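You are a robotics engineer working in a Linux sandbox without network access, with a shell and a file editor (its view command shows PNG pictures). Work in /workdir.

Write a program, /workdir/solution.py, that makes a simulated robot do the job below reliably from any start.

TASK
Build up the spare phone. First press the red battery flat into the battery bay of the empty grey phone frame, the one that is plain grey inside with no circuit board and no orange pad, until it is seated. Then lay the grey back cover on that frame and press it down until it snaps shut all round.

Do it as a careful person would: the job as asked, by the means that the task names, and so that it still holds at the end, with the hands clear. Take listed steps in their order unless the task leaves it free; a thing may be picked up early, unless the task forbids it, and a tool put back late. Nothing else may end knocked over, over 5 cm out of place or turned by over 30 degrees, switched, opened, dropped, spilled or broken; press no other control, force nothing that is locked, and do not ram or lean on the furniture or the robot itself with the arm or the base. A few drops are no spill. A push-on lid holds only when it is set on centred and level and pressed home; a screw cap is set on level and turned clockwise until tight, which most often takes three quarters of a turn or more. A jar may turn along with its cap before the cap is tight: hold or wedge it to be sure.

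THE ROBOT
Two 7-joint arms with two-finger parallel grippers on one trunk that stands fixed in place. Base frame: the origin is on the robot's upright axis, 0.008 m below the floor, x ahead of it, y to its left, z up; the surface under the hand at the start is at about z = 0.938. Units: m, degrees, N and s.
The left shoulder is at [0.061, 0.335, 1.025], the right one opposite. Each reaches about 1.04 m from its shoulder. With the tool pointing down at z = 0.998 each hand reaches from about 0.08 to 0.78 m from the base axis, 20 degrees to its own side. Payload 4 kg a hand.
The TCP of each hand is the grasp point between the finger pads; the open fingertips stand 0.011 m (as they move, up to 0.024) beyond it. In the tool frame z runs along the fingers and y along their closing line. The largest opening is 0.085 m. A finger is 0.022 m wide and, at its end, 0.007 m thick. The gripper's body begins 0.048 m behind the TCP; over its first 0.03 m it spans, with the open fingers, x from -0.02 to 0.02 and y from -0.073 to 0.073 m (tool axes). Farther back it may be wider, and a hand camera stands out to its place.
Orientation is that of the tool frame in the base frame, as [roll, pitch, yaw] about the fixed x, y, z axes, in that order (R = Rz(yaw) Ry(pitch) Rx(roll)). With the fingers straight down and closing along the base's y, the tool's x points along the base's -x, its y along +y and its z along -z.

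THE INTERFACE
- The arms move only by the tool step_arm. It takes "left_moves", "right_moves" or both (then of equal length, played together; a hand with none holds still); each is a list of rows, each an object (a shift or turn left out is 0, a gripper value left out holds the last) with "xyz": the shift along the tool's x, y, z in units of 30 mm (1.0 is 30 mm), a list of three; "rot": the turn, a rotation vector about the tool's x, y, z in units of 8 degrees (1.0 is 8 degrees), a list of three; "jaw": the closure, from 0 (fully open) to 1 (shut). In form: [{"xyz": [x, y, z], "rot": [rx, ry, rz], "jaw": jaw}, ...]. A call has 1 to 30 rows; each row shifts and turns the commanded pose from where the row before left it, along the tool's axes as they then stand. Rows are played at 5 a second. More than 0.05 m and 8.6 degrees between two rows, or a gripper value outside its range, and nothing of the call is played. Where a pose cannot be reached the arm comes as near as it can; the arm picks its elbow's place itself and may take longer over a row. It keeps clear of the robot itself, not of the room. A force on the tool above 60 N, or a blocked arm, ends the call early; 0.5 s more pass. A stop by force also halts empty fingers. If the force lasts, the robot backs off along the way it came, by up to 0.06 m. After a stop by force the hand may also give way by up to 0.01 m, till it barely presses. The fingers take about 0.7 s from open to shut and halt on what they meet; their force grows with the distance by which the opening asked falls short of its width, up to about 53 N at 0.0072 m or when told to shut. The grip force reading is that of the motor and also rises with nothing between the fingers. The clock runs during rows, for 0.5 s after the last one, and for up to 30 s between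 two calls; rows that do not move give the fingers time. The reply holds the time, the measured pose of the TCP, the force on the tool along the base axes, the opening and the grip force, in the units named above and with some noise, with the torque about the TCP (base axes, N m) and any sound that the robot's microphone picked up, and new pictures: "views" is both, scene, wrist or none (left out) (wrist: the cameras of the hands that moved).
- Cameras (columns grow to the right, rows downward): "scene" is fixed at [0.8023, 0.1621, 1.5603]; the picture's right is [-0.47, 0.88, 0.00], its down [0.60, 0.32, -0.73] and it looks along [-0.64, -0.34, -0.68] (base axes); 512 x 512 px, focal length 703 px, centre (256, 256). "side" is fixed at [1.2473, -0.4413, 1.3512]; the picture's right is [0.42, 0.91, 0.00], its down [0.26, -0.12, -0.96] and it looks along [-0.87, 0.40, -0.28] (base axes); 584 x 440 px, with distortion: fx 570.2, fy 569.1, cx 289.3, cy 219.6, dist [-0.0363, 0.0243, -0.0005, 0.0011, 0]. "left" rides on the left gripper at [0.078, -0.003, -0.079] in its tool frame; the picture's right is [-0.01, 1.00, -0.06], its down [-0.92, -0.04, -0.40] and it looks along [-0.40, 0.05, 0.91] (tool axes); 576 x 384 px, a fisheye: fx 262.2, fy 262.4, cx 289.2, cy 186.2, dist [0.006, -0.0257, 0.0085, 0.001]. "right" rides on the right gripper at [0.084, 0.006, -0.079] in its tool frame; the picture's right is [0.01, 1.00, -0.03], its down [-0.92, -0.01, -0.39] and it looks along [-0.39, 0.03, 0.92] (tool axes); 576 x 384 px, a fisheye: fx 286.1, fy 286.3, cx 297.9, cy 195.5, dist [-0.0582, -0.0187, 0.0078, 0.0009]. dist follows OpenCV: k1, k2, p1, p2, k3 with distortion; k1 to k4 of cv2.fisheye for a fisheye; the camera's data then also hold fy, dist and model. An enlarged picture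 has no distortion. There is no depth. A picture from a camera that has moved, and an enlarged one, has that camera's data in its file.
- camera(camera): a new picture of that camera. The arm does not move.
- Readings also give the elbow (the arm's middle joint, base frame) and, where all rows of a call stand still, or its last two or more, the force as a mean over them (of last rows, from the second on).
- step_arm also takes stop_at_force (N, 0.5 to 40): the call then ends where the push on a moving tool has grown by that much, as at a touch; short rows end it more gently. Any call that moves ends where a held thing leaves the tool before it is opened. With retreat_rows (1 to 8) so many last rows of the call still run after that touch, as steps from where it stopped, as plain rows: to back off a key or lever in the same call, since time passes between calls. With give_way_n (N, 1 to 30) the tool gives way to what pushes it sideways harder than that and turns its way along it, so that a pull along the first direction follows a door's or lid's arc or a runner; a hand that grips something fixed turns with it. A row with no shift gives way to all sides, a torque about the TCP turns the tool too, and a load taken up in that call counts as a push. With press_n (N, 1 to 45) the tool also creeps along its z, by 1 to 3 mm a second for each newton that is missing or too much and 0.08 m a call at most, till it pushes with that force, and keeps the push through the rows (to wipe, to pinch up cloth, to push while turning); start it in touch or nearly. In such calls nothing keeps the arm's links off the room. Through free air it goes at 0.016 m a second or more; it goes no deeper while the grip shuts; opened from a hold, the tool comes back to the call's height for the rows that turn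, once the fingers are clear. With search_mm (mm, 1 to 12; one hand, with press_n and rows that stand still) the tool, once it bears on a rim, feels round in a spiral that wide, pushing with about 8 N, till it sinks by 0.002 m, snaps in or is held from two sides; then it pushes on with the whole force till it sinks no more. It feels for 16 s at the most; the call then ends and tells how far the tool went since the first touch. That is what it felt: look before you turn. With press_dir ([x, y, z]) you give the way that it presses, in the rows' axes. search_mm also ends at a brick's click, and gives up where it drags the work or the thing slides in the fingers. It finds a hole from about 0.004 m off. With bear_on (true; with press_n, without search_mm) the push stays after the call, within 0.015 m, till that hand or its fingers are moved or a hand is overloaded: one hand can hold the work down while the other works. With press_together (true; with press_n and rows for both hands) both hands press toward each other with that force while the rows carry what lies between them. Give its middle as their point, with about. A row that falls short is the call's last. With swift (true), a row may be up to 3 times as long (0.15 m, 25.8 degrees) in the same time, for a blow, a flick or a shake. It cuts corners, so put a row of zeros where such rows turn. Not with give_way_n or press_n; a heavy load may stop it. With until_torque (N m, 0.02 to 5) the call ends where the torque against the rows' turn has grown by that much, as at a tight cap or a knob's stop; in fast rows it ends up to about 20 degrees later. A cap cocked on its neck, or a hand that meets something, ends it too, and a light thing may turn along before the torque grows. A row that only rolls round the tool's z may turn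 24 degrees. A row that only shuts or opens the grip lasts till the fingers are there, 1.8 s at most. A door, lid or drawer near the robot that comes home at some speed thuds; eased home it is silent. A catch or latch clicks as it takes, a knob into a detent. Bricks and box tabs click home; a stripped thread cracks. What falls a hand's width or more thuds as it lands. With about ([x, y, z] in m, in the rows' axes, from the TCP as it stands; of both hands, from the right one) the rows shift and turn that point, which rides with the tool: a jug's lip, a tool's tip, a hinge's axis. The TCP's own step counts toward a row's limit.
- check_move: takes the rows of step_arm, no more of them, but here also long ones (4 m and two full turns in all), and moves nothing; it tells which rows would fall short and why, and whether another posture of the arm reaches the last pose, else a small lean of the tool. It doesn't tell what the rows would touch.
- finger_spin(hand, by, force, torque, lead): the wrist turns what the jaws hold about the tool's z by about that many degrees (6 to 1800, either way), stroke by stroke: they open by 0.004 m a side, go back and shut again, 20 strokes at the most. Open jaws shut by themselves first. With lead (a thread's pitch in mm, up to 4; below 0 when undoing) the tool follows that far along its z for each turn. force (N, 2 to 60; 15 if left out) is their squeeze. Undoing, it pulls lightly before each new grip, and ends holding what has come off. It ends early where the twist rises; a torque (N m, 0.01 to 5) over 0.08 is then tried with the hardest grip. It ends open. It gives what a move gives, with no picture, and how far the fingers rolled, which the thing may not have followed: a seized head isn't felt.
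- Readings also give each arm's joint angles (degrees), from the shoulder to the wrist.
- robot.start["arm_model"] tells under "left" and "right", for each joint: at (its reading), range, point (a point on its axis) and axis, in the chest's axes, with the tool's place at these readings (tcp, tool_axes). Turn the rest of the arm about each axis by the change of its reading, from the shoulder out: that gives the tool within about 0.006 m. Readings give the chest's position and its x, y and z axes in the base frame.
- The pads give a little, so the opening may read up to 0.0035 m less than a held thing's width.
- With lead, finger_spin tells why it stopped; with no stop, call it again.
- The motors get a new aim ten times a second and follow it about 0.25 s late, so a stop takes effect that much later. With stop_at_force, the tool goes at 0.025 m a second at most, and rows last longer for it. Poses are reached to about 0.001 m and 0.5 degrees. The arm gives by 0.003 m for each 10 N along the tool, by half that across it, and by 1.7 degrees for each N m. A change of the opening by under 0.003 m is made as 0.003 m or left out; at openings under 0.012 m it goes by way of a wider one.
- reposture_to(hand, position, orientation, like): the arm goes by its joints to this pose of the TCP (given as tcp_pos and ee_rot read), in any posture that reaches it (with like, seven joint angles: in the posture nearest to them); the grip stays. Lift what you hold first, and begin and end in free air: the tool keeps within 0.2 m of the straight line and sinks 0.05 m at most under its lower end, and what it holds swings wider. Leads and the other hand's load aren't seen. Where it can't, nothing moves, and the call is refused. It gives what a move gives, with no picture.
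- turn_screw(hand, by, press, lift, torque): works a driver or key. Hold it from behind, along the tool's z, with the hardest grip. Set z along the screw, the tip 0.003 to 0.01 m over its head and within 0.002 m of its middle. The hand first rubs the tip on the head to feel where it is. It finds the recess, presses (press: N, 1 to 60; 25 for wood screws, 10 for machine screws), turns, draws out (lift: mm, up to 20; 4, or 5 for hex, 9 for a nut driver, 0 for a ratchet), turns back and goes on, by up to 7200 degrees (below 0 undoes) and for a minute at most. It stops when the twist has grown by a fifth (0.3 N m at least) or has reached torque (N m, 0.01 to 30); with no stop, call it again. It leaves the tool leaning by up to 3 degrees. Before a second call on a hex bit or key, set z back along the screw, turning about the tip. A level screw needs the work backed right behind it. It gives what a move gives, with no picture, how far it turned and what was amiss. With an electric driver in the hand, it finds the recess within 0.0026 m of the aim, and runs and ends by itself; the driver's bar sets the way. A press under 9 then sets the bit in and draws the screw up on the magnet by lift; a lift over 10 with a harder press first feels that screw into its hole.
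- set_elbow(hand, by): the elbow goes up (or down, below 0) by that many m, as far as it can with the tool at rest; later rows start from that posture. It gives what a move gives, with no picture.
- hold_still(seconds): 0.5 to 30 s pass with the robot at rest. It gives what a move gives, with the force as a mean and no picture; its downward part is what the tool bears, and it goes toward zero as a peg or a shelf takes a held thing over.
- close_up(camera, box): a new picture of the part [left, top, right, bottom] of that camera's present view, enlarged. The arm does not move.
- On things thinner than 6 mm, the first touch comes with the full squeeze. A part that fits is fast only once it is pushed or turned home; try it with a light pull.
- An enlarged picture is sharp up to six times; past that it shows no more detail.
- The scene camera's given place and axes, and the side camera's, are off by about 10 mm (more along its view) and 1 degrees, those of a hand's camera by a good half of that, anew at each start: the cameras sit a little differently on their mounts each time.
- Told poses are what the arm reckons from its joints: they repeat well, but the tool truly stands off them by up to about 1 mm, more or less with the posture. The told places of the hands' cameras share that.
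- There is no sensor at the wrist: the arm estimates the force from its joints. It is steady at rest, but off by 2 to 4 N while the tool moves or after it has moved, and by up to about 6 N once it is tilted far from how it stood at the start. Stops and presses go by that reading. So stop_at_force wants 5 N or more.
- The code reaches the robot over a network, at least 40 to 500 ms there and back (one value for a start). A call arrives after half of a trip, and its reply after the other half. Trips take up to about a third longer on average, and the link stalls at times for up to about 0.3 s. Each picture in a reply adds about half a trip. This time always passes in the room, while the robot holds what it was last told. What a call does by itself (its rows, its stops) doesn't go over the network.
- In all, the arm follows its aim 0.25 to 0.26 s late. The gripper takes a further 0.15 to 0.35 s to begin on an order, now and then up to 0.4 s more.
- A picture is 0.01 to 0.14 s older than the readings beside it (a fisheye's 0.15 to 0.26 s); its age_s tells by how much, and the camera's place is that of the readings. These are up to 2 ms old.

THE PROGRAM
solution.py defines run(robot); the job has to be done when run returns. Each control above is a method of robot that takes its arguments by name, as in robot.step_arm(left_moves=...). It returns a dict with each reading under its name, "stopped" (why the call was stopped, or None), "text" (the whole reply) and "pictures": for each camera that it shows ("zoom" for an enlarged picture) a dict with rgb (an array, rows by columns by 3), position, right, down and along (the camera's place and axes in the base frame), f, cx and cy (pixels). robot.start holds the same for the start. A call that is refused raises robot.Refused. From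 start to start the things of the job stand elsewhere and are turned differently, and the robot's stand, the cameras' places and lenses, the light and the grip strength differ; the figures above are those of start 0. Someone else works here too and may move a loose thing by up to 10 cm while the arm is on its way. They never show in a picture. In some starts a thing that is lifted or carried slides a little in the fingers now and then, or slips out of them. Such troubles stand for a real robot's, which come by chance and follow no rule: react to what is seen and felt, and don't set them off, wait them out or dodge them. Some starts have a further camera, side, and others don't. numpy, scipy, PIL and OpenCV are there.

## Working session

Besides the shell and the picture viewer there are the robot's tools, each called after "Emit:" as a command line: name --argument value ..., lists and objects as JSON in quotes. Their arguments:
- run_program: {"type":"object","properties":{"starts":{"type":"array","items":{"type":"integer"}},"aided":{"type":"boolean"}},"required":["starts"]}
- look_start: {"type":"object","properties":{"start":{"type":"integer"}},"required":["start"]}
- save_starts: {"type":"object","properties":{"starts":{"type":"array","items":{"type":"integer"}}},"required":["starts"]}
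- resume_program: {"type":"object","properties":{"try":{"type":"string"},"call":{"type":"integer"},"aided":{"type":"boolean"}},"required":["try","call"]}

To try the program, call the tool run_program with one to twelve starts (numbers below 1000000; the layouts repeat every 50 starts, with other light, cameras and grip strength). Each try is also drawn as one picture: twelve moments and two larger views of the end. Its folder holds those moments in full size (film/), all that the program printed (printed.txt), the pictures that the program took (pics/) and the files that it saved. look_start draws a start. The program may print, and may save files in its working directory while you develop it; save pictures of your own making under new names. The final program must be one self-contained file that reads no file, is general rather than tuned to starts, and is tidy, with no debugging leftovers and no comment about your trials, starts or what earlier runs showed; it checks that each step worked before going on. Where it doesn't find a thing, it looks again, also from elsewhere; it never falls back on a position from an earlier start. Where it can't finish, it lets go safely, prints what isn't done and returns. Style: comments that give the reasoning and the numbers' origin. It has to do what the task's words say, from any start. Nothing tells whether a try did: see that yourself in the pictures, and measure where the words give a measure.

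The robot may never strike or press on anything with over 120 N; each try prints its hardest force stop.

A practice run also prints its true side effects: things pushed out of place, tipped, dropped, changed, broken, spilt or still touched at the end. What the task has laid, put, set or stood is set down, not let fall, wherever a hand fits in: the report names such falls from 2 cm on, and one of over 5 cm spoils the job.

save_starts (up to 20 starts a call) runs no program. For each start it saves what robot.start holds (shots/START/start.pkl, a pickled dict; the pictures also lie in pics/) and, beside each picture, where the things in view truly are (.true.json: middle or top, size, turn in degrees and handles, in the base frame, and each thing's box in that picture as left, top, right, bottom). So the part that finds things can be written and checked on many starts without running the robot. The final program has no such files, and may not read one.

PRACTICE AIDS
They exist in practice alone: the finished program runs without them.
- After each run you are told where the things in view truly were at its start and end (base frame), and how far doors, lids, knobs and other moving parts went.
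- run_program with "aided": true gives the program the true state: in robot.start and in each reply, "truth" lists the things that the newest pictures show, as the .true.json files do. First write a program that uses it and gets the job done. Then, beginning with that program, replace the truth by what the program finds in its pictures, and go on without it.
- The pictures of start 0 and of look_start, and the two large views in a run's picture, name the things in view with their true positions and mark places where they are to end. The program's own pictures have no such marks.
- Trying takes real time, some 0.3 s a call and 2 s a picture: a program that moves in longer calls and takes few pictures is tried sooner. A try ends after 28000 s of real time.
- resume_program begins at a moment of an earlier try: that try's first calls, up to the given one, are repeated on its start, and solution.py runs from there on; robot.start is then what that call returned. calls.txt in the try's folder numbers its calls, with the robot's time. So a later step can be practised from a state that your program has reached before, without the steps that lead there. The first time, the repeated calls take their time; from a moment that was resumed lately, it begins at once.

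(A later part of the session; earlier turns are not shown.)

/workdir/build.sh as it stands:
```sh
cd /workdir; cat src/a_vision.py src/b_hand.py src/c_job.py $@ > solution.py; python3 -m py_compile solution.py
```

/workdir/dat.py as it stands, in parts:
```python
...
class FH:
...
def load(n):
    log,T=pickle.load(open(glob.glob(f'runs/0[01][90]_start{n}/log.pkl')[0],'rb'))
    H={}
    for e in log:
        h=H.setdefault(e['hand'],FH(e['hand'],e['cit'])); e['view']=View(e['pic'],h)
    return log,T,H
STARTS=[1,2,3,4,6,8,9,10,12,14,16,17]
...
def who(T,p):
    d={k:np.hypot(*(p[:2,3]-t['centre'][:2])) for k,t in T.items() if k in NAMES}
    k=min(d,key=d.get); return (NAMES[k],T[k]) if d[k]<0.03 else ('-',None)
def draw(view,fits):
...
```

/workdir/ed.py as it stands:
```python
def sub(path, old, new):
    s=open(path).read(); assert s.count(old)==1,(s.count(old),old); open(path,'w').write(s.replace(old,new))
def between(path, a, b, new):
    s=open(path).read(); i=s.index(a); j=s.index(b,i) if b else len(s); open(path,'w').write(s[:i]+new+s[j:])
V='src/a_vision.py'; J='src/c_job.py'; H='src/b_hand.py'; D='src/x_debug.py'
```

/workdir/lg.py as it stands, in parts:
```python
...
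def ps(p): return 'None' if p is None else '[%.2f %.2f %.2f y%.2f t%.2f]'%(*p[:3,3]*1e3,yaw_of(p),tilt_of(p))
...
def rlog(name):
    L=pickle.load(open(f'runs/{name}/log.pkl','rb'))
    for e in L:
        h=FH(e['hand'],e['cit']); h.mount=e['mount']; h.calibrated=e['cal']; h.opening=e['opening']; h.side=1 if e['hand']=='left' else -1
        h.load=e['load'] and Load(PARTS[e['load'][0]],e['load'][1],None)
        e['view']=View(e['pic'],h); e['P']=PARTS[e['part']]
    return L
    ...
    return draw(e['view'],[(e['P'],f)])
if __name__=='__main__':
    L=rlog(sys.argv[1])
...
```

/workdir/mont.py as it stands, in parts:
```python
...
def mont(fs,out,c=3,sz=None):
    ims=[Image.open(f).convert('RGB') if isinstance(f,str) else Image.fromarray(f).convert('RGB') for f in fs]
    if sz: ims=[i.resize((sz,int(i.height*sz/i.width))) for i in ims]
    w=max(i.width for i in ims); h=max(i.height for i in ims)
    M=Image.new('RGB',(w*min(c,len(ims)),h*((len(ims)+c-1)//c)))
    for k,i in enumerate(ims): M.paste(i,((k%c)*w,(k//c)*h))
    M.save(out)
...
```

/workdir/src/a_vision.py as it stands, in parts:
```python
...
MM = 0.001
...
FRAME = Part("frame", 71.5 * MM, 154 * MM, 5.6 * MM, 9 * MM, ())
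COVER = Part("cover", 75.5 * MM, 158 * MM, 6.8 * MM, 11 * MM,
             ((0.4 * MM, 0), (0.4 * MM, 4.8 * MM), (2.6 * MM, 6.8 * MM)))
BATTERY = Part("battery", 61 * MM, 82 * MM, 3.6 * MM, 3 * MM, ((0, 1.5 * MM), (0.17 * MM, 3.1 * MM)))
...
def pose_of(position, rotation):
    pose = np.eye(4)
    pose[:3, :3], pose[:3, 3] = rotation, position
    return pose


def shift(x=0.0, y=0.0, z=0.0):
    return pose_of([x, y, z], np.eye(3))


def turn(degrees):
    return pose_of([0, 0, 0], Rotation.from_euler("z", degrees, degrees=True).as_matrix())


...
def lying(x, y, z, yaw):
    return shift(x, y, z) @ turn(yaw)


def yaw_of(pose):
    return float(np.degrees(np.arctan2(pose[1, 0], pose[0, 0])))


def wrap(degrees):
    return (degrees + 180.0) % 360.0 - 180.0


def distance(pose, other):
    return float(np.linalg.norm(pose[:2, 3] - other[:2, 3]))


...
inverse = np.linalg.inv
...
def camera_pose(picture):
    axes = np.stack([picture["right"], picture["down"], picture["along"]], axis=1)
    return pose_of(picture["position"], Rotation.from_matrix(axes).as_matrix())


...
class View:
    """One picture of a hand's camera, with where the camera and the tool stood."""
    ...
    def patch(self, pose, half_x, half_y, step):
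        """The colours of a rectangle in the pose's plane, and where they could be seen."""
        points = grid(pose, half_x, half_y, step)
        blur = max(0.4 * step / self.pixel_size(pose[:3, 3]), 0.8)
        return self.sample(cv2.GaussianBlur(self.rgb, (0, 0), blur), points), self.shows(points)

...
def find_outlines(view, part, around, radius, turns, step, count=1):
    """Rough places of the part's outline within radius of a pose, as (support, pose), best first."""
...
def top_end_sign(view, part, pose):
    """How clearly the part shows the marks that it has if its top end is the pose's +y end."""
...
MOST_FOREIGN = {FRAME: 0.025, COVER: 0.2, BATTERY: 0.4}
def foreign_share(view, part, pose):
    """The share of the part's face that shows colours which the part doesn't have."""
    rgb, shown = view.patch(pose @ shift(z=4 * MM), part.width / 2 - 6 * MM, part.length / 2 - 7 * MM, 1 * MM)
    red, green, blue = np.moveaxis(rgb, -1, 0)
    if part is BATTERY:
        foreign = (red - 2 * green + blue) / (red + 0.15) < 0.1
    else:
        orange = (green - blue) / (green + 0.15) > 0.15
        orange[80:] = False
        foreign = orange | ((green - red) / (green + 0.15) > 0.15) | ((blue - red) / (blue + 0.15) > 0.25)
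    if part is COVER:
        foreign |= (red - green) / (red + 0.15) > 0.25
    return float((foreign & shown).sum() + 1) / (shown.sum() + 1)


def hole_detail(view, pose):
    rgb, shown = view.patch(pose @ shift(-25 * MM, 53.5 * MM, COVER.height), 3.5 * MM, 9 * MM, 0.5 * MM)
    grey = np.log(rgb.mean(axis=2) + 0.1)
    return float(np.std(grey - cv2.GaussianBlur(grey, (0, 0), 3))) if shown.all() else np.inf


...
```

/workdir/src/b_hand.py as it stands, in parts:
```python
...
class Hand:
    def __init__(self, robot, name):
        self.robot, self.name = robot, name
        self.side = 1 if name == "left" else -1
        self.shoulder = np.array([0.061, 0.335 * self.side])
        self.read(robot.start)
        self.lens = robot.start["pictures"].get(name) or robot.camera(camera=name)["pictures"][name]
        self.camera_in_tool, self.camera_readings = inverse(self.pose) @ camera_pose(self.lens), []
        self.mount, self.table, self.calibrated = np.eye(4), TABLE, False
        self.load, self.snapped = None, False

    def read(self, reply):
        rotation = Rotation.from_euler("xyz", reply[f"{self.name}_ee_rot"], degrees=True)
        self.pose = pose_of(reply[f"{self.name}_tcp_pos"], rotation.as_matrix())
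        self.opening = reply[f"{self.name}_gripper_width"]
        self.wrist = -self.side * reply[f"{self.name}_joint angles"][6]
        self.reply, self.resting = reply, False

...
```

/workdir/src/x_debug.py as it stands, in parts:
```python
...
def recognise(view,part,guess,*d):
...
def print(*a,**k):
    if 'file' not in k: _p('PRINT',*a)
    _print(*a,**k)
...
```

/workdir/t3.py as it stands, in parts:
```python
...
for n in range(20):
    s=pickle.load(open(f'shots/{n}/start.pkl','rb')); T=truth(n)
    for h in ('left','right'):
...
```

View /tmp/m.png

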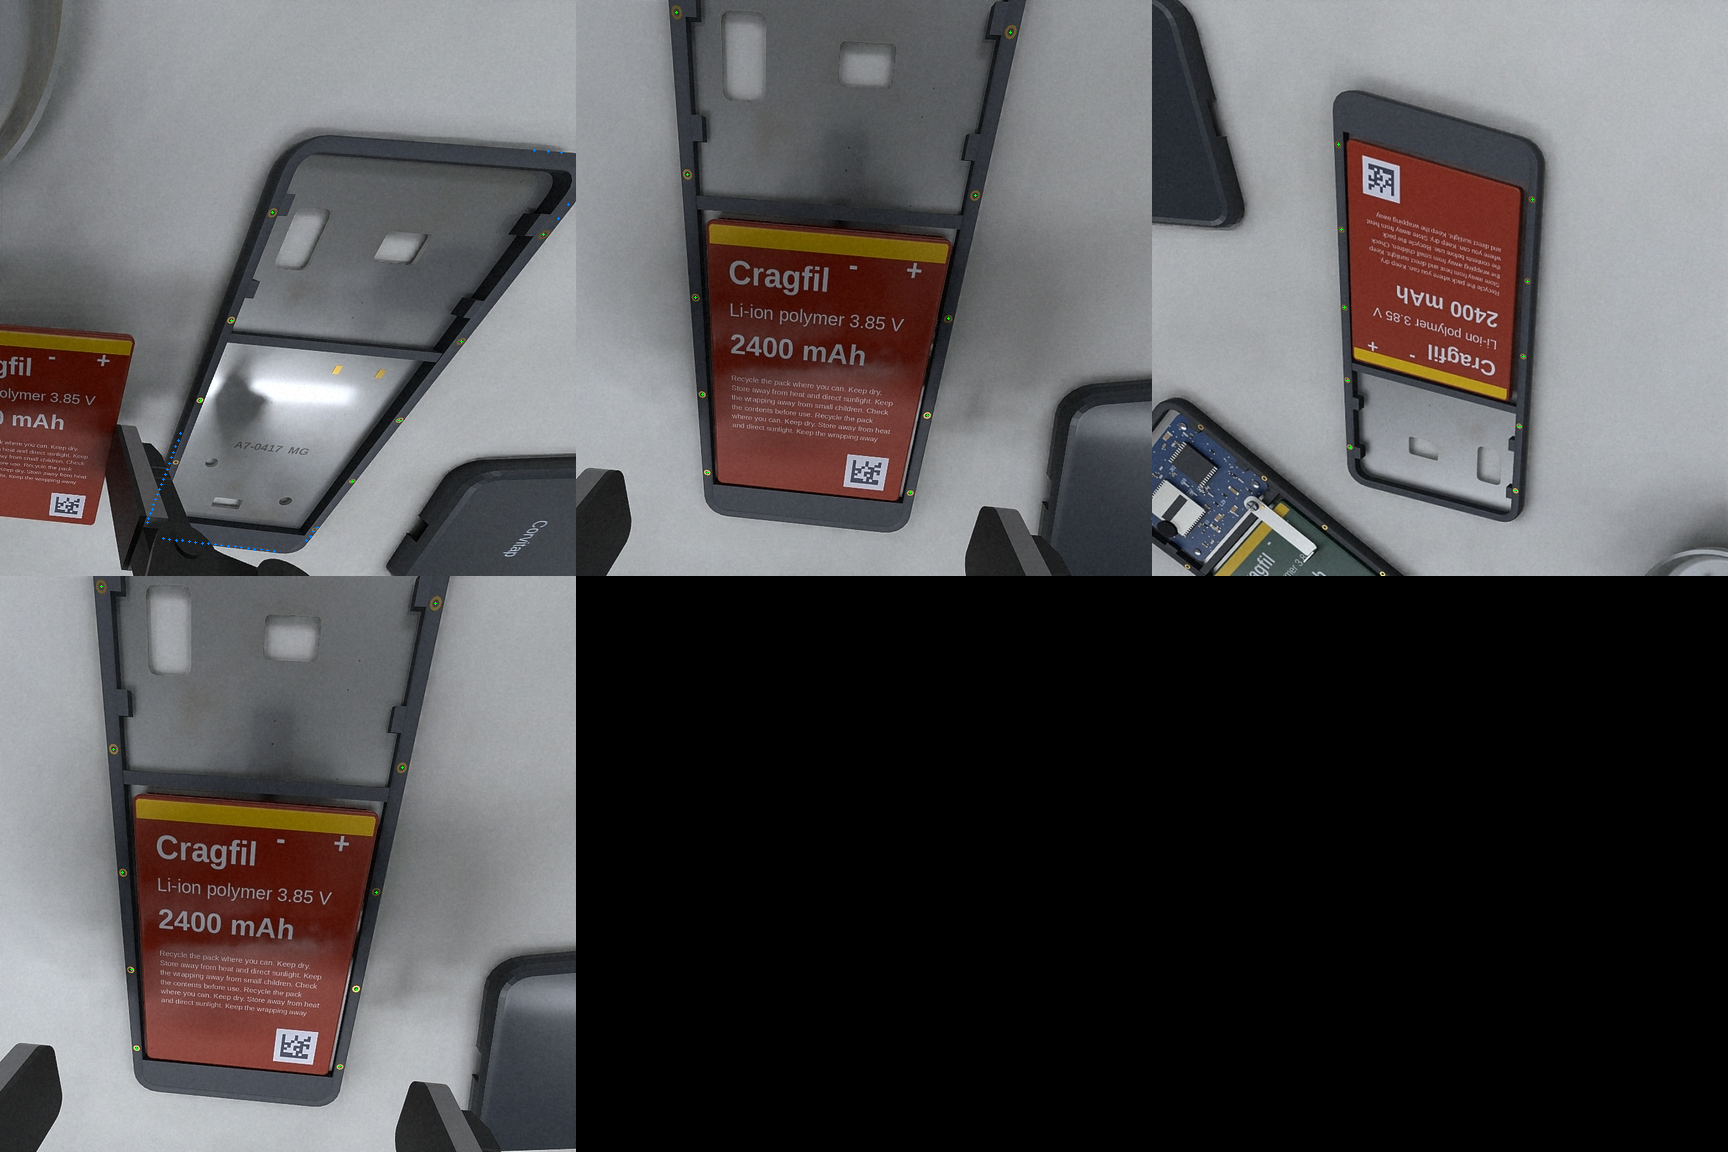

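```bash
cd /workdir && cat > t27.py <<'E'
exec(open('lg.py').read().split("if __name")[0])
import os
ims=[]
for n in STARTS:
    log,T,H=load(n)
    for e in log:
        if e['tag']=='cand':
            w,t=who(T,e['guess'])
            if w=='middle':
                v=e['view']; ims.append(v.lens['rgb'])
                r,g,b=np.moveaxis(cv2.GaussianBlur(v.rgb,(0,0),1.5),-1,0)
                m=((g-b)/(g+.15)>0.15)&(r>g)
                print(n,e['hand'],t['centre'],m.sum(),np.percentile(((g-b)/(r-b))[m],[5,50,95]) if m.any() else '')
mont(ims[:9],'/tmp/m.png')
for n in sorted(os.listdir('runs')):
    if n<'018': continue
    L=rlog(n); out=[]
    for e in L:
        if e['part']=='battery' and e['pose'] is not None:
            rgb,sh=e['view'].patch(e['pose']@shift(0,-4*MM,3.6*MM),27*MM,34*MM,1*MM)
            r,g,b=rgb[sh].T
            m=r>1.5*g
            if m.sum()>100: out.append([*np.percentile(((g-b)/(r-b))[m],[50,99]),np.percentile((g-b)/(g+.15),99)])
    print(n,np.min(out,0),np.max(out,0))
E
python3 t27.py
```

```text
3 right [0.795, -0.235, 0.944] 13312 [0.41 0.43 0.63]
018_start12 [-0.04 -0.01 -0.01] [-0.02  0.02  0.02]
018_start2 [-0.12 -0.07 -0.04] [-0.09 -0.04 -0.02]
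018_start3 [-0.05 -0.01 -0.01] [-0.01  0.02  0.03]
018_start4 [-0.18 -0.15 -0.05] [-0.17 -0.14 -0.04]
019_start0 [-0.01  0.01  0.01] [0.02 0.05 0.07]
019_start12 [-0.04 -0.01 -0.01] [-0.02  0.02  0.02]
019_start4 [-0.21 -0.16 -0.07] [-0.17 -0.12 -0.03]
020_start0 [-0.01  0.01  0.01] [0.02 0.05 0.07]
020_start9 [-0.34 -0.21 -0.17] [-0.07 -0.05 -0.03]
021_start5 [-0.01  0.04  0.04] [0.03 0.06 0.11]
021_start6 [-0.01  0.01  0.01] [0.01 0.05 0.07]
022_start14 [0.03 0.06 0.05] [0.05 0.07 0.1 ]
022_start7 [0.09 0.12 0.14] [0.11 0.14 0.24]
022_start8 [-0.03 -0.02 -0.01] [-0.01  0.02  0.01]
023_start10 [-0.2  -0.15 -0.06] [-0.15 -0.12 -0.02]
023_start11 [-0.02  0.01  0.01] [0.01 0.03 0.05]
023_start13 [-0.04 -0.02 -0.01] [-0.01  0.02  0.02]
023_start17 [0.11 0.13 0.15] [0.12 0.16 0.22]
023_start9 [-0.09 -0.07 -0.04] [-0.07 -0.05 -0.03]
024_start11 [-0.01  0.02  0.03] [0.01 0.04 0.07]
024_start13 [-0.04 -0.02 -0.02] [-0.01  0.01  0.01]
024_start15 [-0.05 -0.03 -0.03] [-0.03  0.    0.  ]
024_start16 [-0.03 -0.02 -0.02] [-0.01  0.02  0.02]
024_start17 [0.11 0.13 0.14] [0.13 0.16 0.21]
024_start9 [-0.18 -0.12 -0.1 ] [-0.07 -0.06 -0.  ]
025_start18 [-0.06 -0.04 -0.04] [-0.04 -0.01 -0.01]
025_start19 [-0.02  0.01  0.  ] [-0.    0.03  0.04]
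025_start59 [-0.09 -0.03 -0.03] [-0.05 -0.02 -0.02]
025_start62 [-0.07 -0.02 -0.02] [-0.03 -0.01 -0.01]
025_start67 [-0.25 -0.18 -0.12] [-0.16 -0.11 -0.04]
026_start50 [0.11 0.14 0.17] [0.12 0.16 0.27]
026_start51 [-0.01  0.02  0.02] [0.   0.03 0.04]
026_start52 [-0.1  -0.04 -0.04] [-0.06 -0.03 -0.02]
026_start53 [0.01 0.03 0.03] [0.01 0.06 0.07]
026_start54 [0.07 0.09 0.1 ] [0.08 0.1  0.14]
026_start55 [-0.21 -0.12 -0.07] [-0.13 -0.09 -0.03]
026_start56 [0.05 0.07 0.09] [0.06 0.1  0.19]
026_start57 [-0.05 -0.03 -0.03] [-0.03 -0.   -0.01]
```

View /tmp/m.png

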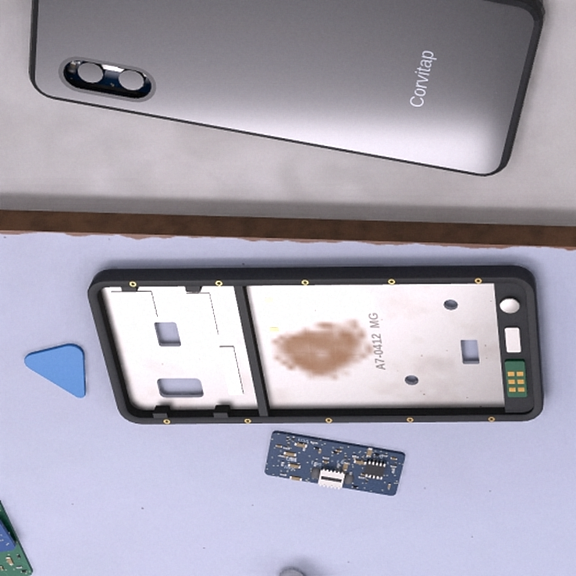

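```bash
cd /workdir && python3 - <<'E'
exec(open('ed.py').read())
sub(V,"orange = (green - blue) / (green + 0.15) > 0.15\n","orange = green - blue > np.maximum(0.15 * (green + 0.15), 0.28 * (red - blue))\n")
E
sh build.sh src/x_debug.py; ls shots; ls shots/1 shots/1/pics; cat t24.py
```

```text
0
1
10
11
12
13
14
15
16
17
18
19
2
3
4
5
6
7
8
9
shots/1:
pics
start.pkl

shots/1/pics:
000_left.json
000_left.png
000_left.true.json
000_right.json
000_right.png
000_right.true.json
000_scene.json
000_scene.png
000_scene.true.json
000_side.json
000_side.png
000_side.true.json
exec(open('lg.py').read().split("if __name")[0])
from multiprocessing import Pool
import os
def step_at(view,pose,y):
    rgb, shown = view.patch(pose @ shift(0, y*MM, 4.5 * MM), 26 * MM, 4 * MM, 0.5 * MM)
    grey = np.log(rgb.mean(axis=2) + 0.1)[:, shown.all(axis=0)]
    if grey.shape[1] > 30 and np.mean(rgb[..., 0] > 1.25 * rgb[..., 2]) < 0.55:
        return float(np.abs(np.median(grey[2:] - grey[:-2], axis=1)).max()) / 0.1
    return np.nan
def one(n):
    out=[]
    try: L=rlog(n)
    except Exception as ex: return out
    for i,e in enumerate(L):
        v=e['view']; P=e['P']; p=e['pose']
        if P is not FRAME: continue
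        if p is None:
            f=fit_part(v,P,e['guess'],e['doubts'][0],2.5*MM)
            if f.support<0.8: continue
            p=f.pose
        out.append((n,i,e['pose'] is not None,*[step_at(v,p,y) for y in (24.5,-63,-24.5,63)]))
    return out
if __name__=='__main__':
    runs=[r for r in sorted(os.listdir('runs')) if r>='018']
    R=sum(Pool(2).map(one,runs),[])
    A=np.array([r[3:] for r in R if r[2]]); print(len(A),np.nanpercentile(A,[0,1,5,50,95,99,100],axis=0),np.isnan(A).sum(0))
    for r in R:
        if not r[2]: print(r[:2],np.array(r[3:]))
    print()
    for r in sorted([r for r in R if r[2]],key=lambda r:np.nan_to_num(r[3],nan=9))[:10]: print(r[:2],np.array(r[3:]))
    L=rlog('023_start13'); ims=[]
    for i in (47,55,54):
        f=fit_part(L[i]['view'],FRAME,L[46]['pose'],(10,10,10,2,2,5),2.5*MM)
        ims.append(np.clip(L[i]['view'].patch(f.pose@shift(z=4.5*MM),45*MM,85*MM,0.3*MM)[0]*220,0,255).astype(np.uint8))
    cv2.imwrite('/tmp/m.png',np.hstack(ims)[...,::-1])
```

Emit:
save_starts --starts '[200,201,202,203,204,205,206,207,208,209,210,211,212,213,214,215,216,217,218,219]'

```text
shots/200: start.pkl, pics/000_scene.true.json, pics/000_right.true.json, pics/000_left.true.json, pics/000_side.true.json
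shots/201: start.pkl, pics/000_scene.true.json, pics/000_right.true.json, pics/000_left.true.json, pics/000_side.true.json
shots/202: start.pkl, pics/000_scene.true.json, pics/000_right.true.json, pics/000_left.true.json, pics/000_side.true.json
shots/203: start.pkl, pics/000_scene.true.json, pics/000_right.true.json, pics/000_left.true.json, pics/000_side.true.json
shots/204: start.pkl, pics/000_scene.true.json, pics/000_right.true.json, pics/000_left.true.json, pics/000_side.true.json
shots/205: start.pkl, pics/000_scene.true.json, pics/000_right.true.json, pics/000_left.true.json, pics/000_side.true.json
shots/206: start.pkl, pics/000_scene.true.json, pics/000_right.true.json, pics/000_left.true.json, pics/000_side.true.json
shots/207: start.pkl, pics/000_scene.true.json, pics/000_right.true.json, pics/000_left.true.json, pics/000_side.true.json
shots/208: start.pkl, pics/000_scene.true.json, pics/000_right.true.json, pics/000_left.true.json, pics/000_side.true.json
shots/209: start.pkl, pics/000_scene.true.json, pics/000_right.true.json, pics/000_left.true.json, pics/000_side.true.json
shots/210: start.pkl, pics/000_scene.true.json, pics/000_right.true.json, pics/000_left.true.json, pics/000_side.true.json
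shots/211: start.pkl, pics/000_scene.true.json, pics/000_right.true.json, pics/000_left.true.json, pics/000_side.true.json
shots/212: start.pkl, pics/000_scene.true.json, pics/000_right.true.json, pics/000_left.true.json, pics/000_side.true.json
shots/213: start.pkl, pics/000_scene.true.json, pics/000_right.true.json, pics/000_left.true.json, pics/000_side.true.json
shots/214: start.pkl, pics/000_scene.true.json, pics/000_right.true.json, pics/000_left.true.json, pics/000_side.true.json
shots/215: start.pkl, pics/000_scene.true.json, pics/000_right.true.json, pics/000_left.true.json, pics/000_side.true.json
shots/216: start.pkl, pics/000_scene.true.json, pics/000_right.true.json, pics/000_left.true.json, pics/000_side.true.json
shots/217: start.pkl, pics/000_scene.true.json, pics/000_right.true.json, pics/000_left.true.json, pics/000_side.true.json
shots/218: start.pkl, pics/000_scene.true.json, pics/000_right.true.json, pics/000_left.true.json, pics/000_side.true.json
shots/219: start.pkl, pics/000_scene.true.json, pics/000_right.true.json, pics/000_left.true.json, pics/000_side.true.json
```

Emit:
save_starts --starts '[250,251,252,253,254,255,256,257,258,259,260,261,262,263,264,265,266,267,268,269]'

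```text
shots/250: start.pkl, pics/000_scene.true.json, pics/000_right.true.json, pics/000_left.true.json, pics/000_side.true.json
shots/251: start.pkl, pics/000_scene.true.json, pics/000_right.true.json, pics/000_left.true.json, pics/000_side.true.json
shots/252: start.pkl, pics/000_scene.true.json, pics/000_right.true.json, pics/000_left.true.json, pics/000_side.true.json
shots/253: start.pkl, pics/000_scene.true.json, pics/000_right.true.json, pics/000_left.true.json, pics/000_side.true.json
shots/254: start.pkl, pics/000_scene.true.json, pics/000_right.true.json, pics/000_left.true.json, pics/000_side.true.json
shots/255: start.pkl, pics/000_scene.true.json, pics/000_right.true.json, pics/000_left.true.json, pics/000_side.true.json
shots/256: start.pkl, pics/000_scene.true.json, pics/000_right.true.json, pics/000_left.true.json, pics/000_side.true.json
shots/257: start.pkl, pics/000_scene.true.json, pics/000_right.true.json, pics/000_left.true.json, pics/000_side.true.json
shots/258: start.pkl, pics/000_scene.true.json, pics/000_right.true.json, pics/000_left.true.json, pics/000_side.true.json
shots/259: start.pkl, pics/000_scene.true.json, pics/000_right.true.json, pics/000_left.true.json, pics/000_side.true.json
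shots/260: start.pkl, pics/000_scene.true.json, pics/000_right.true.json, pics/000_left.true.json, pics/000_side.true.json
shots/261: start.pkl, pics/000_scene.true.json, pics/000_right.true.json, pics/000_left.true.json, pics/000_side.true.json
shots/262: start.pkl, pics/000_scene.true.json, pics/000_right.true.json, pics/000_left.true.json, pics/000_side.true.json
shots/263: start.pkl, pics/000_scene.true.json, pics/000_right.true.json, pics/000_left.true.json, pics/000_side.true.json
shots/264: start.pkl, pics/000_scene.true.json, pics/000_right.true.json, pics/000_left.true.json, pics/000_side.true.json
shots/265: start.pkl, pics/000_scene.true.json, pics/000_right.true.json, pics/000_left.true.json, pics/000_side.true.json
shots/266: start.pkl, pics/000_scene.true.json, pics/000_right.true.json, pics/000_left.true.json, pics/000_side.true.json
shots/267: start.pkl, pics/000_scene.true.json, pics/000_right.true.json, pics/000_left.true.json, pics/000_side.true.json
shots/268: start.pkl, pics/000_scene.true.json, pics/000_right.true.json, pics/000_left.true.json, pics/000_side.true.json
shots/269: start.pkl, pics/000_scene.true.json, pics/000_right.true.json, pics/000_left.true.json, pics/000_side.true.json
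```

Emit:
save_starts --starts '[300,301,302,303,304,305,306,307,308,309,310,311,312,313,314,315,316,317,318,319]'

```text
shots/300: start.pkl, pics/000_scene.true.json, pics/000_right.true.json, pics/000_left.true.json, pics/000_side.true.json
shots/301: start.pkl, pics/000_scene.true.json, pics/000_right.true.json, pics/000_left.true.json, pics/000_side.true.json
shots/302: start.pkl, pics/000_scene.true.json, pics/000_right.true.json, pics/000_left.true.json, pics/000_side.true.json
shots/303: start.pkl, pics/000_scene.true.json, pics/000_right.true.json, pics/000_left.true.json, pics/000_side.true.json
shots/304: start.pkl, pics/000_scene.true.json, pics/000_right.true.json, pics/000_left.true.json, pics/000_side.true.json
shots/305: start.pkl, pics/000_scene.true.json, pics/000_right.true.json, pics/000_left.true.json, pics/000_side.true.json
shots/306: start.pkl, pics/000_scene.true.json, pics/000_right.true.json, pics/000_left.true.json, pics/000_side.true.json
shots/307: start.pkl, pics/000_scene.true.json, pics/000_right.true.json, pics/000_left.true.json, pics/000_side.true.json
shots/308: start.pkl, pics/000_scene.true.json, pics/000_right.true.json, pics/000_left.true.json, pics/000_side.true.json
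shots/309: start.pkl, pics/000_scene.true.json, pics/000_right.true.json, pics/000_left.true.json, pics/000_side.true.json
shots/310: start.pkl, pics/000_scene.true.json, pics/000_right.true.json, pics/000_left.true.json, pics/000_side.true.json
shots/311: start.pkl, pics/000_scene.true.json, pics/000_right.true.json, pics/000_left.true.json, pics/000_side.true.json
shots/312: start.pkl, pics/000_scene.true.json, pics/000_right.true.json, pics/000_left.true.json, pics/000_side.true.json
shots/313: start.pkl, pics/000_scene.true.json, pics/000_right.true.json, pics/000_left.true.json, pics/000_side.true.json
shots/314: start.pkl, pics/000_scene.true.json, pics/000_right.true.json, pics/000_left.true.json, pics/000_side.true.json
shots/315: start.pkl, pics/000_scene.true.json, pics/000_right.true.json, pics/000_left.true.json, pics/000_side.true.json
shots/316: start.pkl, pics/000_scene.true.json, pics/000_right.true.json, pics/000_left.true.json, pics/000_side.true.json
shots/317: start.pkl, pics/000_scene.true.json, pics/000_right.true.json, pics/000_left.true.json, pics/000_side.true.json
shots/318: start.pkl, pics/000_scene.true.json, pics/000_right.true.json, pics/000_left.true.json, pics/000_side.true.json
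shots/319: start.pkl, pics/000_scene.true.json, pics/000_right.true.json, pics/000_left.true.json, pics/000_side.true.json
```

```bash
cd /workdir && python3 -c "
import json
d=json.load(open('shots/200/pics/000_left.true.json')); print(type(d)); print(json.dumps(d)[:1500])"
```

```text
<class 'dict'>
{"time_s": 0.0, "things": [{"name": "spare phone frame", "centre": [0.42, -0.027, 0.941], "size": [0.072, 0.154, 0.006], "yaw": -96.0, "tilt": 0, "foot_top_z": [0.938, 0.943], "box": [132, 122, 186, 240]}, {"name": "grey back cover", "centre": [0.446, -0.195, 0.941], "size": [0.076, 0.158, 0.007], "yaw": -175.0, "tilt": 0, "foot_top_z": [0.938, 0.945], "box": [37, 167, 112, 217]}, {"name": "red phone battery", "centre": [0.425, 0.13, 0.94], "size": [0.061, 0.082, 0.004], "yaw": 87.0, "tilt": 0, "foot_top_z": [0.938, 0.941], "box": [250, 165, 308, 231]}, {"name": "battery bracket", "centre": [0.603, -0.119, 0.945], "handles": [[0.612, -0.108, 0.947]], "moves": "turns", "axis": [0.0, 0.0, -1.0], "pivot": [0.593, -0.13, 0.944], "now": 0.0, "shut_open": [0.0, 95.0], "box": [117, 272, 133, 288]}, {"name": "black phone under repair", "centre": [0.625, -0.123, 0.941], "size": [0.072, 0.154, 0.007], "yaw": 139.0, "tilt": 0, "foot_top_z": [0.938, 0.945], "box": [88, 249, 141, 303]}, {"name": "green phone battery", "centre": [0.638, -0.108, 0.942], "size": [0.061, 0.082, 0.004], "yaw": 139.0, "tilt": 0, "foot_top_z": [0.94, 0.943], "box": [111, 270, 139, 301]}, {"name": "black back cover", "centre": [0.609, -0.361, 0.942], "size": [0.076, 0.158, 0.007], "yaw": 173.0, "tilt": 0, "foot_top_z": [0.938, 0.945], "box": [15, 231, 69, 281]}, {"name": "customer phone", "centre": [0.609, -0.361, 0.941], "size": [0.072, 0.154, 0.006], "yaw": 173.0, "tilt": 0, "foot_top_z": [0.938, 0.943], "box":
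```

```bash
cd /workdir && cat > t28.py <<'E'
exec(open('lg.py').read().split("if __name")[0])
import os, json
from multiprocessing import Pool
def one(n):
    S=pickle.load(open(f'shots/{n}/start.pkl','rb')); out=[]
    T={}
    for c in ('left','right','scene'):
        for t in json.load(open(f'shots/{n}/pics/000_{c}.true.json'))['things']: T[t['name']]=t
    for hn in ('left','right'):
        pic=S['pictures'][hn]
        pose=pose_of(S[hn+'_tcp_pos'],Rotation.from_euler('xyz',S[hn+'_ee_rot'],degrees=True).as_matrix())
        h=FH(hn,inverse(pose)@camera_pose(pic)); v=View(pic,h)
        for name,P in (('spare phone frame',FRAME),('grey back cover',COVER),('red phone battery',BATTERY)):
            if name not in T: continue
            t=T[name]; p=lying(*t['centre'][:2],t['foot_top_z'][0],t['yaw'])
            if distance(p,v.camera)>0.2: continue
            f=find_outlines(v,P,p,12*MM,np.arange(-3,4,1.),1.5*MM)[0]; p=f[1]
            rgb,sh=v.patch(p@shift(z=4*MM),P.width/2-6*MM,P.length/2-7*MM,1*MM)
            if sh.mean()<0.5: continue
            r,g,b=rgb[sh].T
            q=lambda a,k: float(np.percentile(a,k))
            if P is BATTERY:
                st=[q((r-2*g+b)/(r+.15),40),q((g-b)/(r-b),97),top_end_sign(v,P,p),top_end_sign(v,P,p@turn(180)),q(r/b,20)]
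            else:
                k=97.5 if P is FRAME else 80
                st=[q((g-b)/(g+.15),k),q((g-r)/(g+.15),k),q((b-r)/(b+.15),k),q((r-g)/(r+.15),k),q(rgb[sh].mean(1),50)]
            out.append((P.name,n,hn,f[0],foreign_share(v,P,p),*st))
    return out
if __name__=='__main__':
    R=sum(Pool(2).map(one,sorted(map(int,os.listdir('shots')))),[])
    for name in ('frame','cover','battery'):
        Q=[r for r in R if r[0]==name]; A=np.array([r[3:] for r in Q])
        np.set_printoptions(precision=3)
        print(name,len(A)); print(np.percentile(A,[0,2,10,50,90,98,100],axis=0)); print('argmax',[Q[i][1:3] for i in A.argmax(0)]); print('argmin',[Q[i][1:3] for i in A.argmin(0)])
E
python3 t28.py
```

```text
frame 42
[[ 0.507  0.    -0.007  0.009  0.039  0.     0.508]
 [ 0.547  0.    -0.007  0.009  0.043  0.001  0.515]
 [ 0.616  0.    -0.005  0.014  0.059  0.002  0.555]
 [ 0.847  0.     0.003  0.02   0.076  0.008  0.641]
 [ 0.956  0.     0.009  0.03   0.091  0.012  0.734]
 [ 0.977  0.     0.012  0.039  0.098  0.018  0.792]
 [ 0.978  0.     0.018  0.04   0.098  0.019  0.924]]
argmax [(13, 'left'), (215, 'left'), (264, 'right'), (257, 'left'), (9, 'right'), (213, 'left'), (217, 'right')]
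argmin [(309, 'right'), (0, 'left'), (307, 'left'), (260, 'left'), (18, 'left'), (314, 'right'), (313, 'right')]
cover 45
[[ 0.632  0.    -0.092  0.015  0.057 -0.097  0.266]
 [ 0.674  0.    -0.089  0.021  0.077 -0.051  0.267]
 [ 0.763  0.    -0.083  0.027  0.089 -0.038  0.282]
 [ 0.914  0.    -0.063  0.038  0.111 -0.024  0.304]
 [ 0.965  0.    -0.045  0.053  0.128 -0.014  0.332]
 [ 0.975  0.    -0.032  0.06   0.151 -0.004  0.337]
 [ 0.981  0.    -0.017  0.1    0.187  0.003  0.341]]
argmax [(214, 'right'), (12, 'right'), (264, 'right'), (208, 'right'), (208, 'right'), (201, 'right'), (258, 'right')]
argmin [(263, 'right'), (0, 'right'), (9, 'right'), (201, 'right'), (264, 'right'), (208, 'right'), (218, 'right')]
battery 61
[[ 0.57   0.     0.323 -0.044  3.486 -1.193  1.598]
 [ 0.576  0.005  0.325  0.045  3.501 -1.007  1.603]
 [ 0.65   0.014  0.363  0.175  3.804 -0.653  1.66 ]
 [ 0.782  0.022  0.426  0.297  4.449  0.082  1.816]
 [ 0.885  0.034  0.503  0.451  5.227  0.43   1.988]
 [ 0.909  0.042  0.535  0.522  5.621  0.615  2.081]
 [ 0.918  0.042  0.593  0.834  5.864  0.851  2.111]]
argmax [(213, 'left'), (210, 'left'), (217, 'left'), (208, 'left'), (319, 'left'), (200, 'left'), (200, 'left')]
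argmin [(210, 'left'), (203, 'left'), (8, 'left'), (300, 'left'), (19, 'left'), (203, 'left'), (9, 'left')]
```

```bash
cd /workdir && sed -i 's|q((g-b)/(r-b),97)|q((g-b)/(r-b),60)|' t28.py && python3 t28.py | tail -10; cat > t18.py <<'E'
exec(open('lg.py').read().split("if __name__")[0])
from multiprocessing import Pool
def one(n):
    log,T,H=load(n); out=[]
    for e in log:
        if e['tag']=='cand':
            w,t=who(T,e['guess'])
            for part in (FRAME,COVER):
                MOST_FOREIGN[part]=2
                f=recognise(e['view'],part,e['guess'],(10,10,10,2,2,5))
                if f or w==part.name.upper():
                    out.append('%d %s %-6s as %s '%(n,e['hand'][0],w,part.name)+('None' if not f else '%.2f yawerr %.1f sign %.1f/%.1f foreign %.3f hole %.2f'%(f.support,wrap(yaw_of(f.pose)-t['yaw']) if t else 0,top_end_sign(f.view,part,f.pose),top_end_sign(f.view,part,f.pose@turn(180)),foreign_share(f.view,part,f.pose),hole_detail(f.view,f.pose))))
    return out
if __name__=='__main__':
    L=sum(Pool(2).map(one,STARTS),[])
    for l in sorted(L,key=lambda l:(l.split()[4],l.split()[2])): print(l)
E
python3 - <<'E'
exec(open('ed.py').read())
sub(V,"((blue - red) / (blue + 0.15) > 0.25)","((blue - red) / (blue + 0.15) > 0.3)")
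E
python3 t18.py
```

```text
battery 61
[[ 0.57   0.     0.323 -0.21   3.486 -1.193  1.598]
 [ 0.576  0.005  0.325 -0.195  3.501 -1.007  1.603]
 [ 0.65   0.014  0.363 -0.135  3.804 -0.653  1.66 ]
 [ 0.782  0.022  0.426  0.007  4.449  0.082  1.816]
 [ 0.885  0.034  0.503  0.083  5.227  0.43   1.988]
 [ 0.909  0.042  0.535  0.122  5.621  0.615  2.081]
 [ 0.918  0.042  0.593  0.146  5.864  0.851  2.111]]
argmax [(213, 'left'), (210, 'left'), (217, 'left'), (205, 'left'), (319, 'left'), (200, 'left'), (200, 'left')]
argmin [(210, 'left'), (203, 'left'), (8, 'left'), (203, 'left'), (19, 'left'), (203, 'left'), (9, 'left')]
1 l -      as cover 1.00 yawerr 0.0 sign 4.0/0.0 foreign 0.000 hole 0.06
1 r COVER  as cover 0.97 yawerr -0.2 sign 4.7/0.0 foreign 0.000 hole 0.05
2 r COVER  as cover 0.97 yawerr 0.1 sign 4.1/0.0 foreign 0.000 hole 0.04
3 l COVER  as cover 1.00 yawerr -0.2 sign 5.9/0.0 foreign 0.000 hole 0.06
3 r COVER  as cover 1.00 yawerr -0.1 sign 6.0/0.0 foreign 0.000 hole 0.03
4 r COVER  as cover 1.00 yawerr 0.2 sign 3.4/0.0 foreign 0.000 hole 0.03
6 r COVER  as cover 0.99 yawerr 0.8 sign 3.9/0.0 foreign 0.000 hole 0.05
8 r COVER  as cover 1.00 yawerr 0.2 sign 3.3/0.0 foreign 0.000 hole 0.03
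9 l COVER  as cover 1.00 yawerr -0.4 sign 2.2/0.0 foreign 0.000 hole 0.07
9 r COVER  as cover 0.97 yawerr -0.5 sign 4.6/0.0 foreign 0.000 hole 0.04
10 r COVER  as cover 0.99 yawerr 0.4 sign 4.5/0.0 foreign 0.000 hole 0.05
12 r COVER  as cover 1.00 yawerr 0.1 sign 3.9/0.0 foreign 0.000 hole 0.05
14 r COVER  as cover 1.00 yawerr 0.7 sign 5.5/0.0 foreign 0.000 hole 0.03
16 r COVER  as cover 0.97 yawerr -0.6 sign 3.5/0.0 foreign 0.000 hole 0.06
17 l COVER  as cover 1.00 yawerr 0.9 sign 4.5/0.0 foreign 0.000 hole 0.07
17 r COVER  as cover 1.00 yawerr 0.0 sign 5.4/0.0 foreign 0.000 hole 0.03
3 r cust   as cover 0.98 yawerr 0.1 sign 3.3/0.0 foreign 0.002 hole inf
9 r cust   as cover 0.58 yawerr 0.3 sign 2.0/0.0 foreign 0.000 hole inf
12 r cust   as cover 0.98 yawerr -0.7 sign 1.3/0.0 foreign 0.000 hole inf
17 r cust   as cover 0.98 yawerr 0.1 sign 4.0/0.0 foreign 0.002 hole inf
2 r -      as frame 0.60 yawerr 0.0 sign 1.8/1.1 foreign 0.400 hole 0.13
3 l -      as frame 1.00 yawerr 0.0 sign 3.3/0.1 foreign 0.000 hole 0.09
6 l -      as frame 1.00 yawerr 0.0 sign 3.7/0.1 foreign 0.000 hole 0.07
6 l -      as frame 0.60 yawerr 0.0 sign 2.3/0.0 foreign 0.000 hole 0.00
6 r -      as frame 1.00 yawerr 0.0 sign 3.3/0.1 foreign 0.000 hole 0.09
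6 r -      as frame 0.60 yawerr 0.0 sign 1.4/0.0 foreign 0.000 hole 0.00
8 l -      as frame 1.00 yawerr 0.0 sign 6.6/0.0 foreign 0.000 hole 0.06
8 r -      as frame 1.00 yawerr 0.0 sign 3.2/0.1 foreign 0.000 hole 0.06
9 l -      as frame 0.60 yawerr 0.0 sign 2.4/0.0 foreign 0.000 hole 0.00
9 r -      as frame 1.00 yawerr 0.0 sign 7.4/0.2 foreign 0.066 hole 0.20
10 l -      as frame 0.60 yawerr 0.0 sign 2.2/0.0 foreign 0.000 hole 0.08
10 r -      as frame 0.75 yawerr 0.0 sign 3.3/0.9 foreign 0.447 hole 0.13
14 l -      as frame 0.83 yawerr 0.0 sign 0.6/0.2 foreign 0.638 hole inf
16 l -      as frame 0.60 yawerr 0.0 sign 2.1/0.2 foreign 0.000 hole 0.00
1 l FRAME  as frame 1.00 yawerr 0.2 sign 4.2/0.1 foreign 0.000 hole 0.10
1 r FRAME  as frame 1.00 yawerr 0.2 sign 3.1/0.1 foreign 0.000 hole 0.06
2 l FRAME  as frame 1.00 yawerr 0.4 sign 2.5/0.1 foreign 0.000 hole 0.09
2 r FRAME  as frame 1.00 yawerr 0.3 sign 4.6/0.1 foreign 0.000 hole 0.04
4 l FRAME  as frame 1.00 yawerr -0.4 sign 4.8/0.2 foreign 0.000 hole 0.06
4 r FRAME  as frame 1.00 yawerr 0.6 sign 5.6/0.1 foreign 0.000 hole 0.03
9 l FRAME  as frame 1.00 yawerr 0.2 sign 2.6/0.2 foreign 0.000 hole 0.04
9 r FRAME  as frame 1.00 yawerr 0.1 sign 5.0/0.1 foreign 0.000 hole 0.03
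10 l FRAME  as frame 1.00 yawerr 0.3 sign 3.7/0.2 foreign 0.000 hole 0.06
10 r FRAME  as frame 1.00 yawerr 0.7 sign 3.2/0.1 foreign 0.000 hole 0.07
12 l FRAME  as frame 1.00 yawerr 0.6 sign 4.2/0.1 foreign 0.000 hole 0.08
14 l FRAME  as frame 1.00 yawerr 0.1 sign 5.4/0.1 foreign 0.000 hole 0.05
14 r FRAME  as frame 0.95 yawerr 0.0 sign 8.7/0.1 foreign 0.000 hole 0.06
16 l FRAME  as frame 1.00 yawerr 0.3 sign 3.5/0.1 foreign 0.000 hole 0.09
16 r FRAME  as frame 1.00 yawerr -0.5 sign 5.4/0.0 foreign 0.000 hole 0.07
17 r FRAME  as frame 1.00 yawerr -0.4 sign 8.5/0.0 foreign 0.000 hole 0.06
3 r middle as frame 1.00 yawerr 0.7 sign 9.3/0.0 foreign 0.057 hole 0.21
1 r repair as frame 1.00 yawerr -0.5 sign 4.7/2.3 foreign 0.594 hole 0.17
2 r repair as frame 1.00 yawerr 0.4 sign 5.7/2.0 foreign 0.468 hole 0.24
3 l repair as frame 1.00 yawerr 0.7 sign 9.2/2.2 foreign 0.034 hole inf
4 r repair as frame 1.00 yawerr -0.2 sign 5.4/1.9 foreign 0.381 hole 0.16
6 r repair as frame 1.00 yawerr 0.4 sign 6.5/1.7 foreign 0.345 hole 0.14
8 r repair as frame 1.00 yawerr 0.4 sign 5.7/1.9 foreign 0.497 hole 0.16
9 r repair as frame 1.00 yawerr -0.1 sign 6.2/1.9 foreign 0.571 hole 0.16
10 r repair as frame 1.00 yawerr 0.3 sign 5.1/2.0 foreign 0.499 hole 0.18
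12 r repair as frame 1.00 yawerr -0.8 sign 8.4/2.2 foreign 0.523 hole 0.18
14 l repair as frame 1.00 yawerr 0.3 sign 11.3/1.5 foreign 0.067 hole inf
14 r repair as frame 1.00 yawerr 0.3 sign 5.6/2.1 foreign 0.506 hole 0.16
16 r repair as frame 1.00 yawerr -0.5 sign 5.0/2.0 foreign 0.472 hole 0.17
17 r repair as frame 1.00 yawerr 0.2 sign 3.6/0.5 foreign 0.445 hole inf
```

```bash
cd /workdir && cat > t29.py <<'E'
exec(open('lg.py').read().split("if __name__")[0])
ims=[]
for n in (6,9,10,16,3):
    log,T,H=load(n)
    for e in log:
        if e['tag']=='cand' and (who(T,e['guess'])[0]=='-' or (n==3 and e['hand']=='left')):
            MOST_FOREIGN[FRAME]=0.1
            f=recognise(e['view'],FRAME,e['guess'],(10,10,10,2,2,5))
            if f and (f.support<0.9 or foreign_share(f.view,FRAME,f.pose)>0.02): ims.append(draw(e['view'],[(FRAME,f)])); print(n,e['hand'],f.support,ps(f.pose))
mont(ims,'/tmp/m.png')
E
python3 t29.py
```

```text
6 left 0.6 [478.08 -59.39 918.58 y84.52 t0.76]
6 right 0.6 [473.60 -61.05 923.82 y84.52 t0.24]
9 left 0.6 [402.04 -78.45 930.86 y8.20 t0.58]
9 right 1.0 [812.19 -261.46 926.58 y-172.93 t0.59]
10 left 0.6 [446.79 22.61 932.97 y44.27 t0.36]
16 left 0.6 [514.17 71.30 918.55 y11.28 t0.03]
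3 left 1.0 [667.98 -12.85 923.05 y135.65 t0.44]
```

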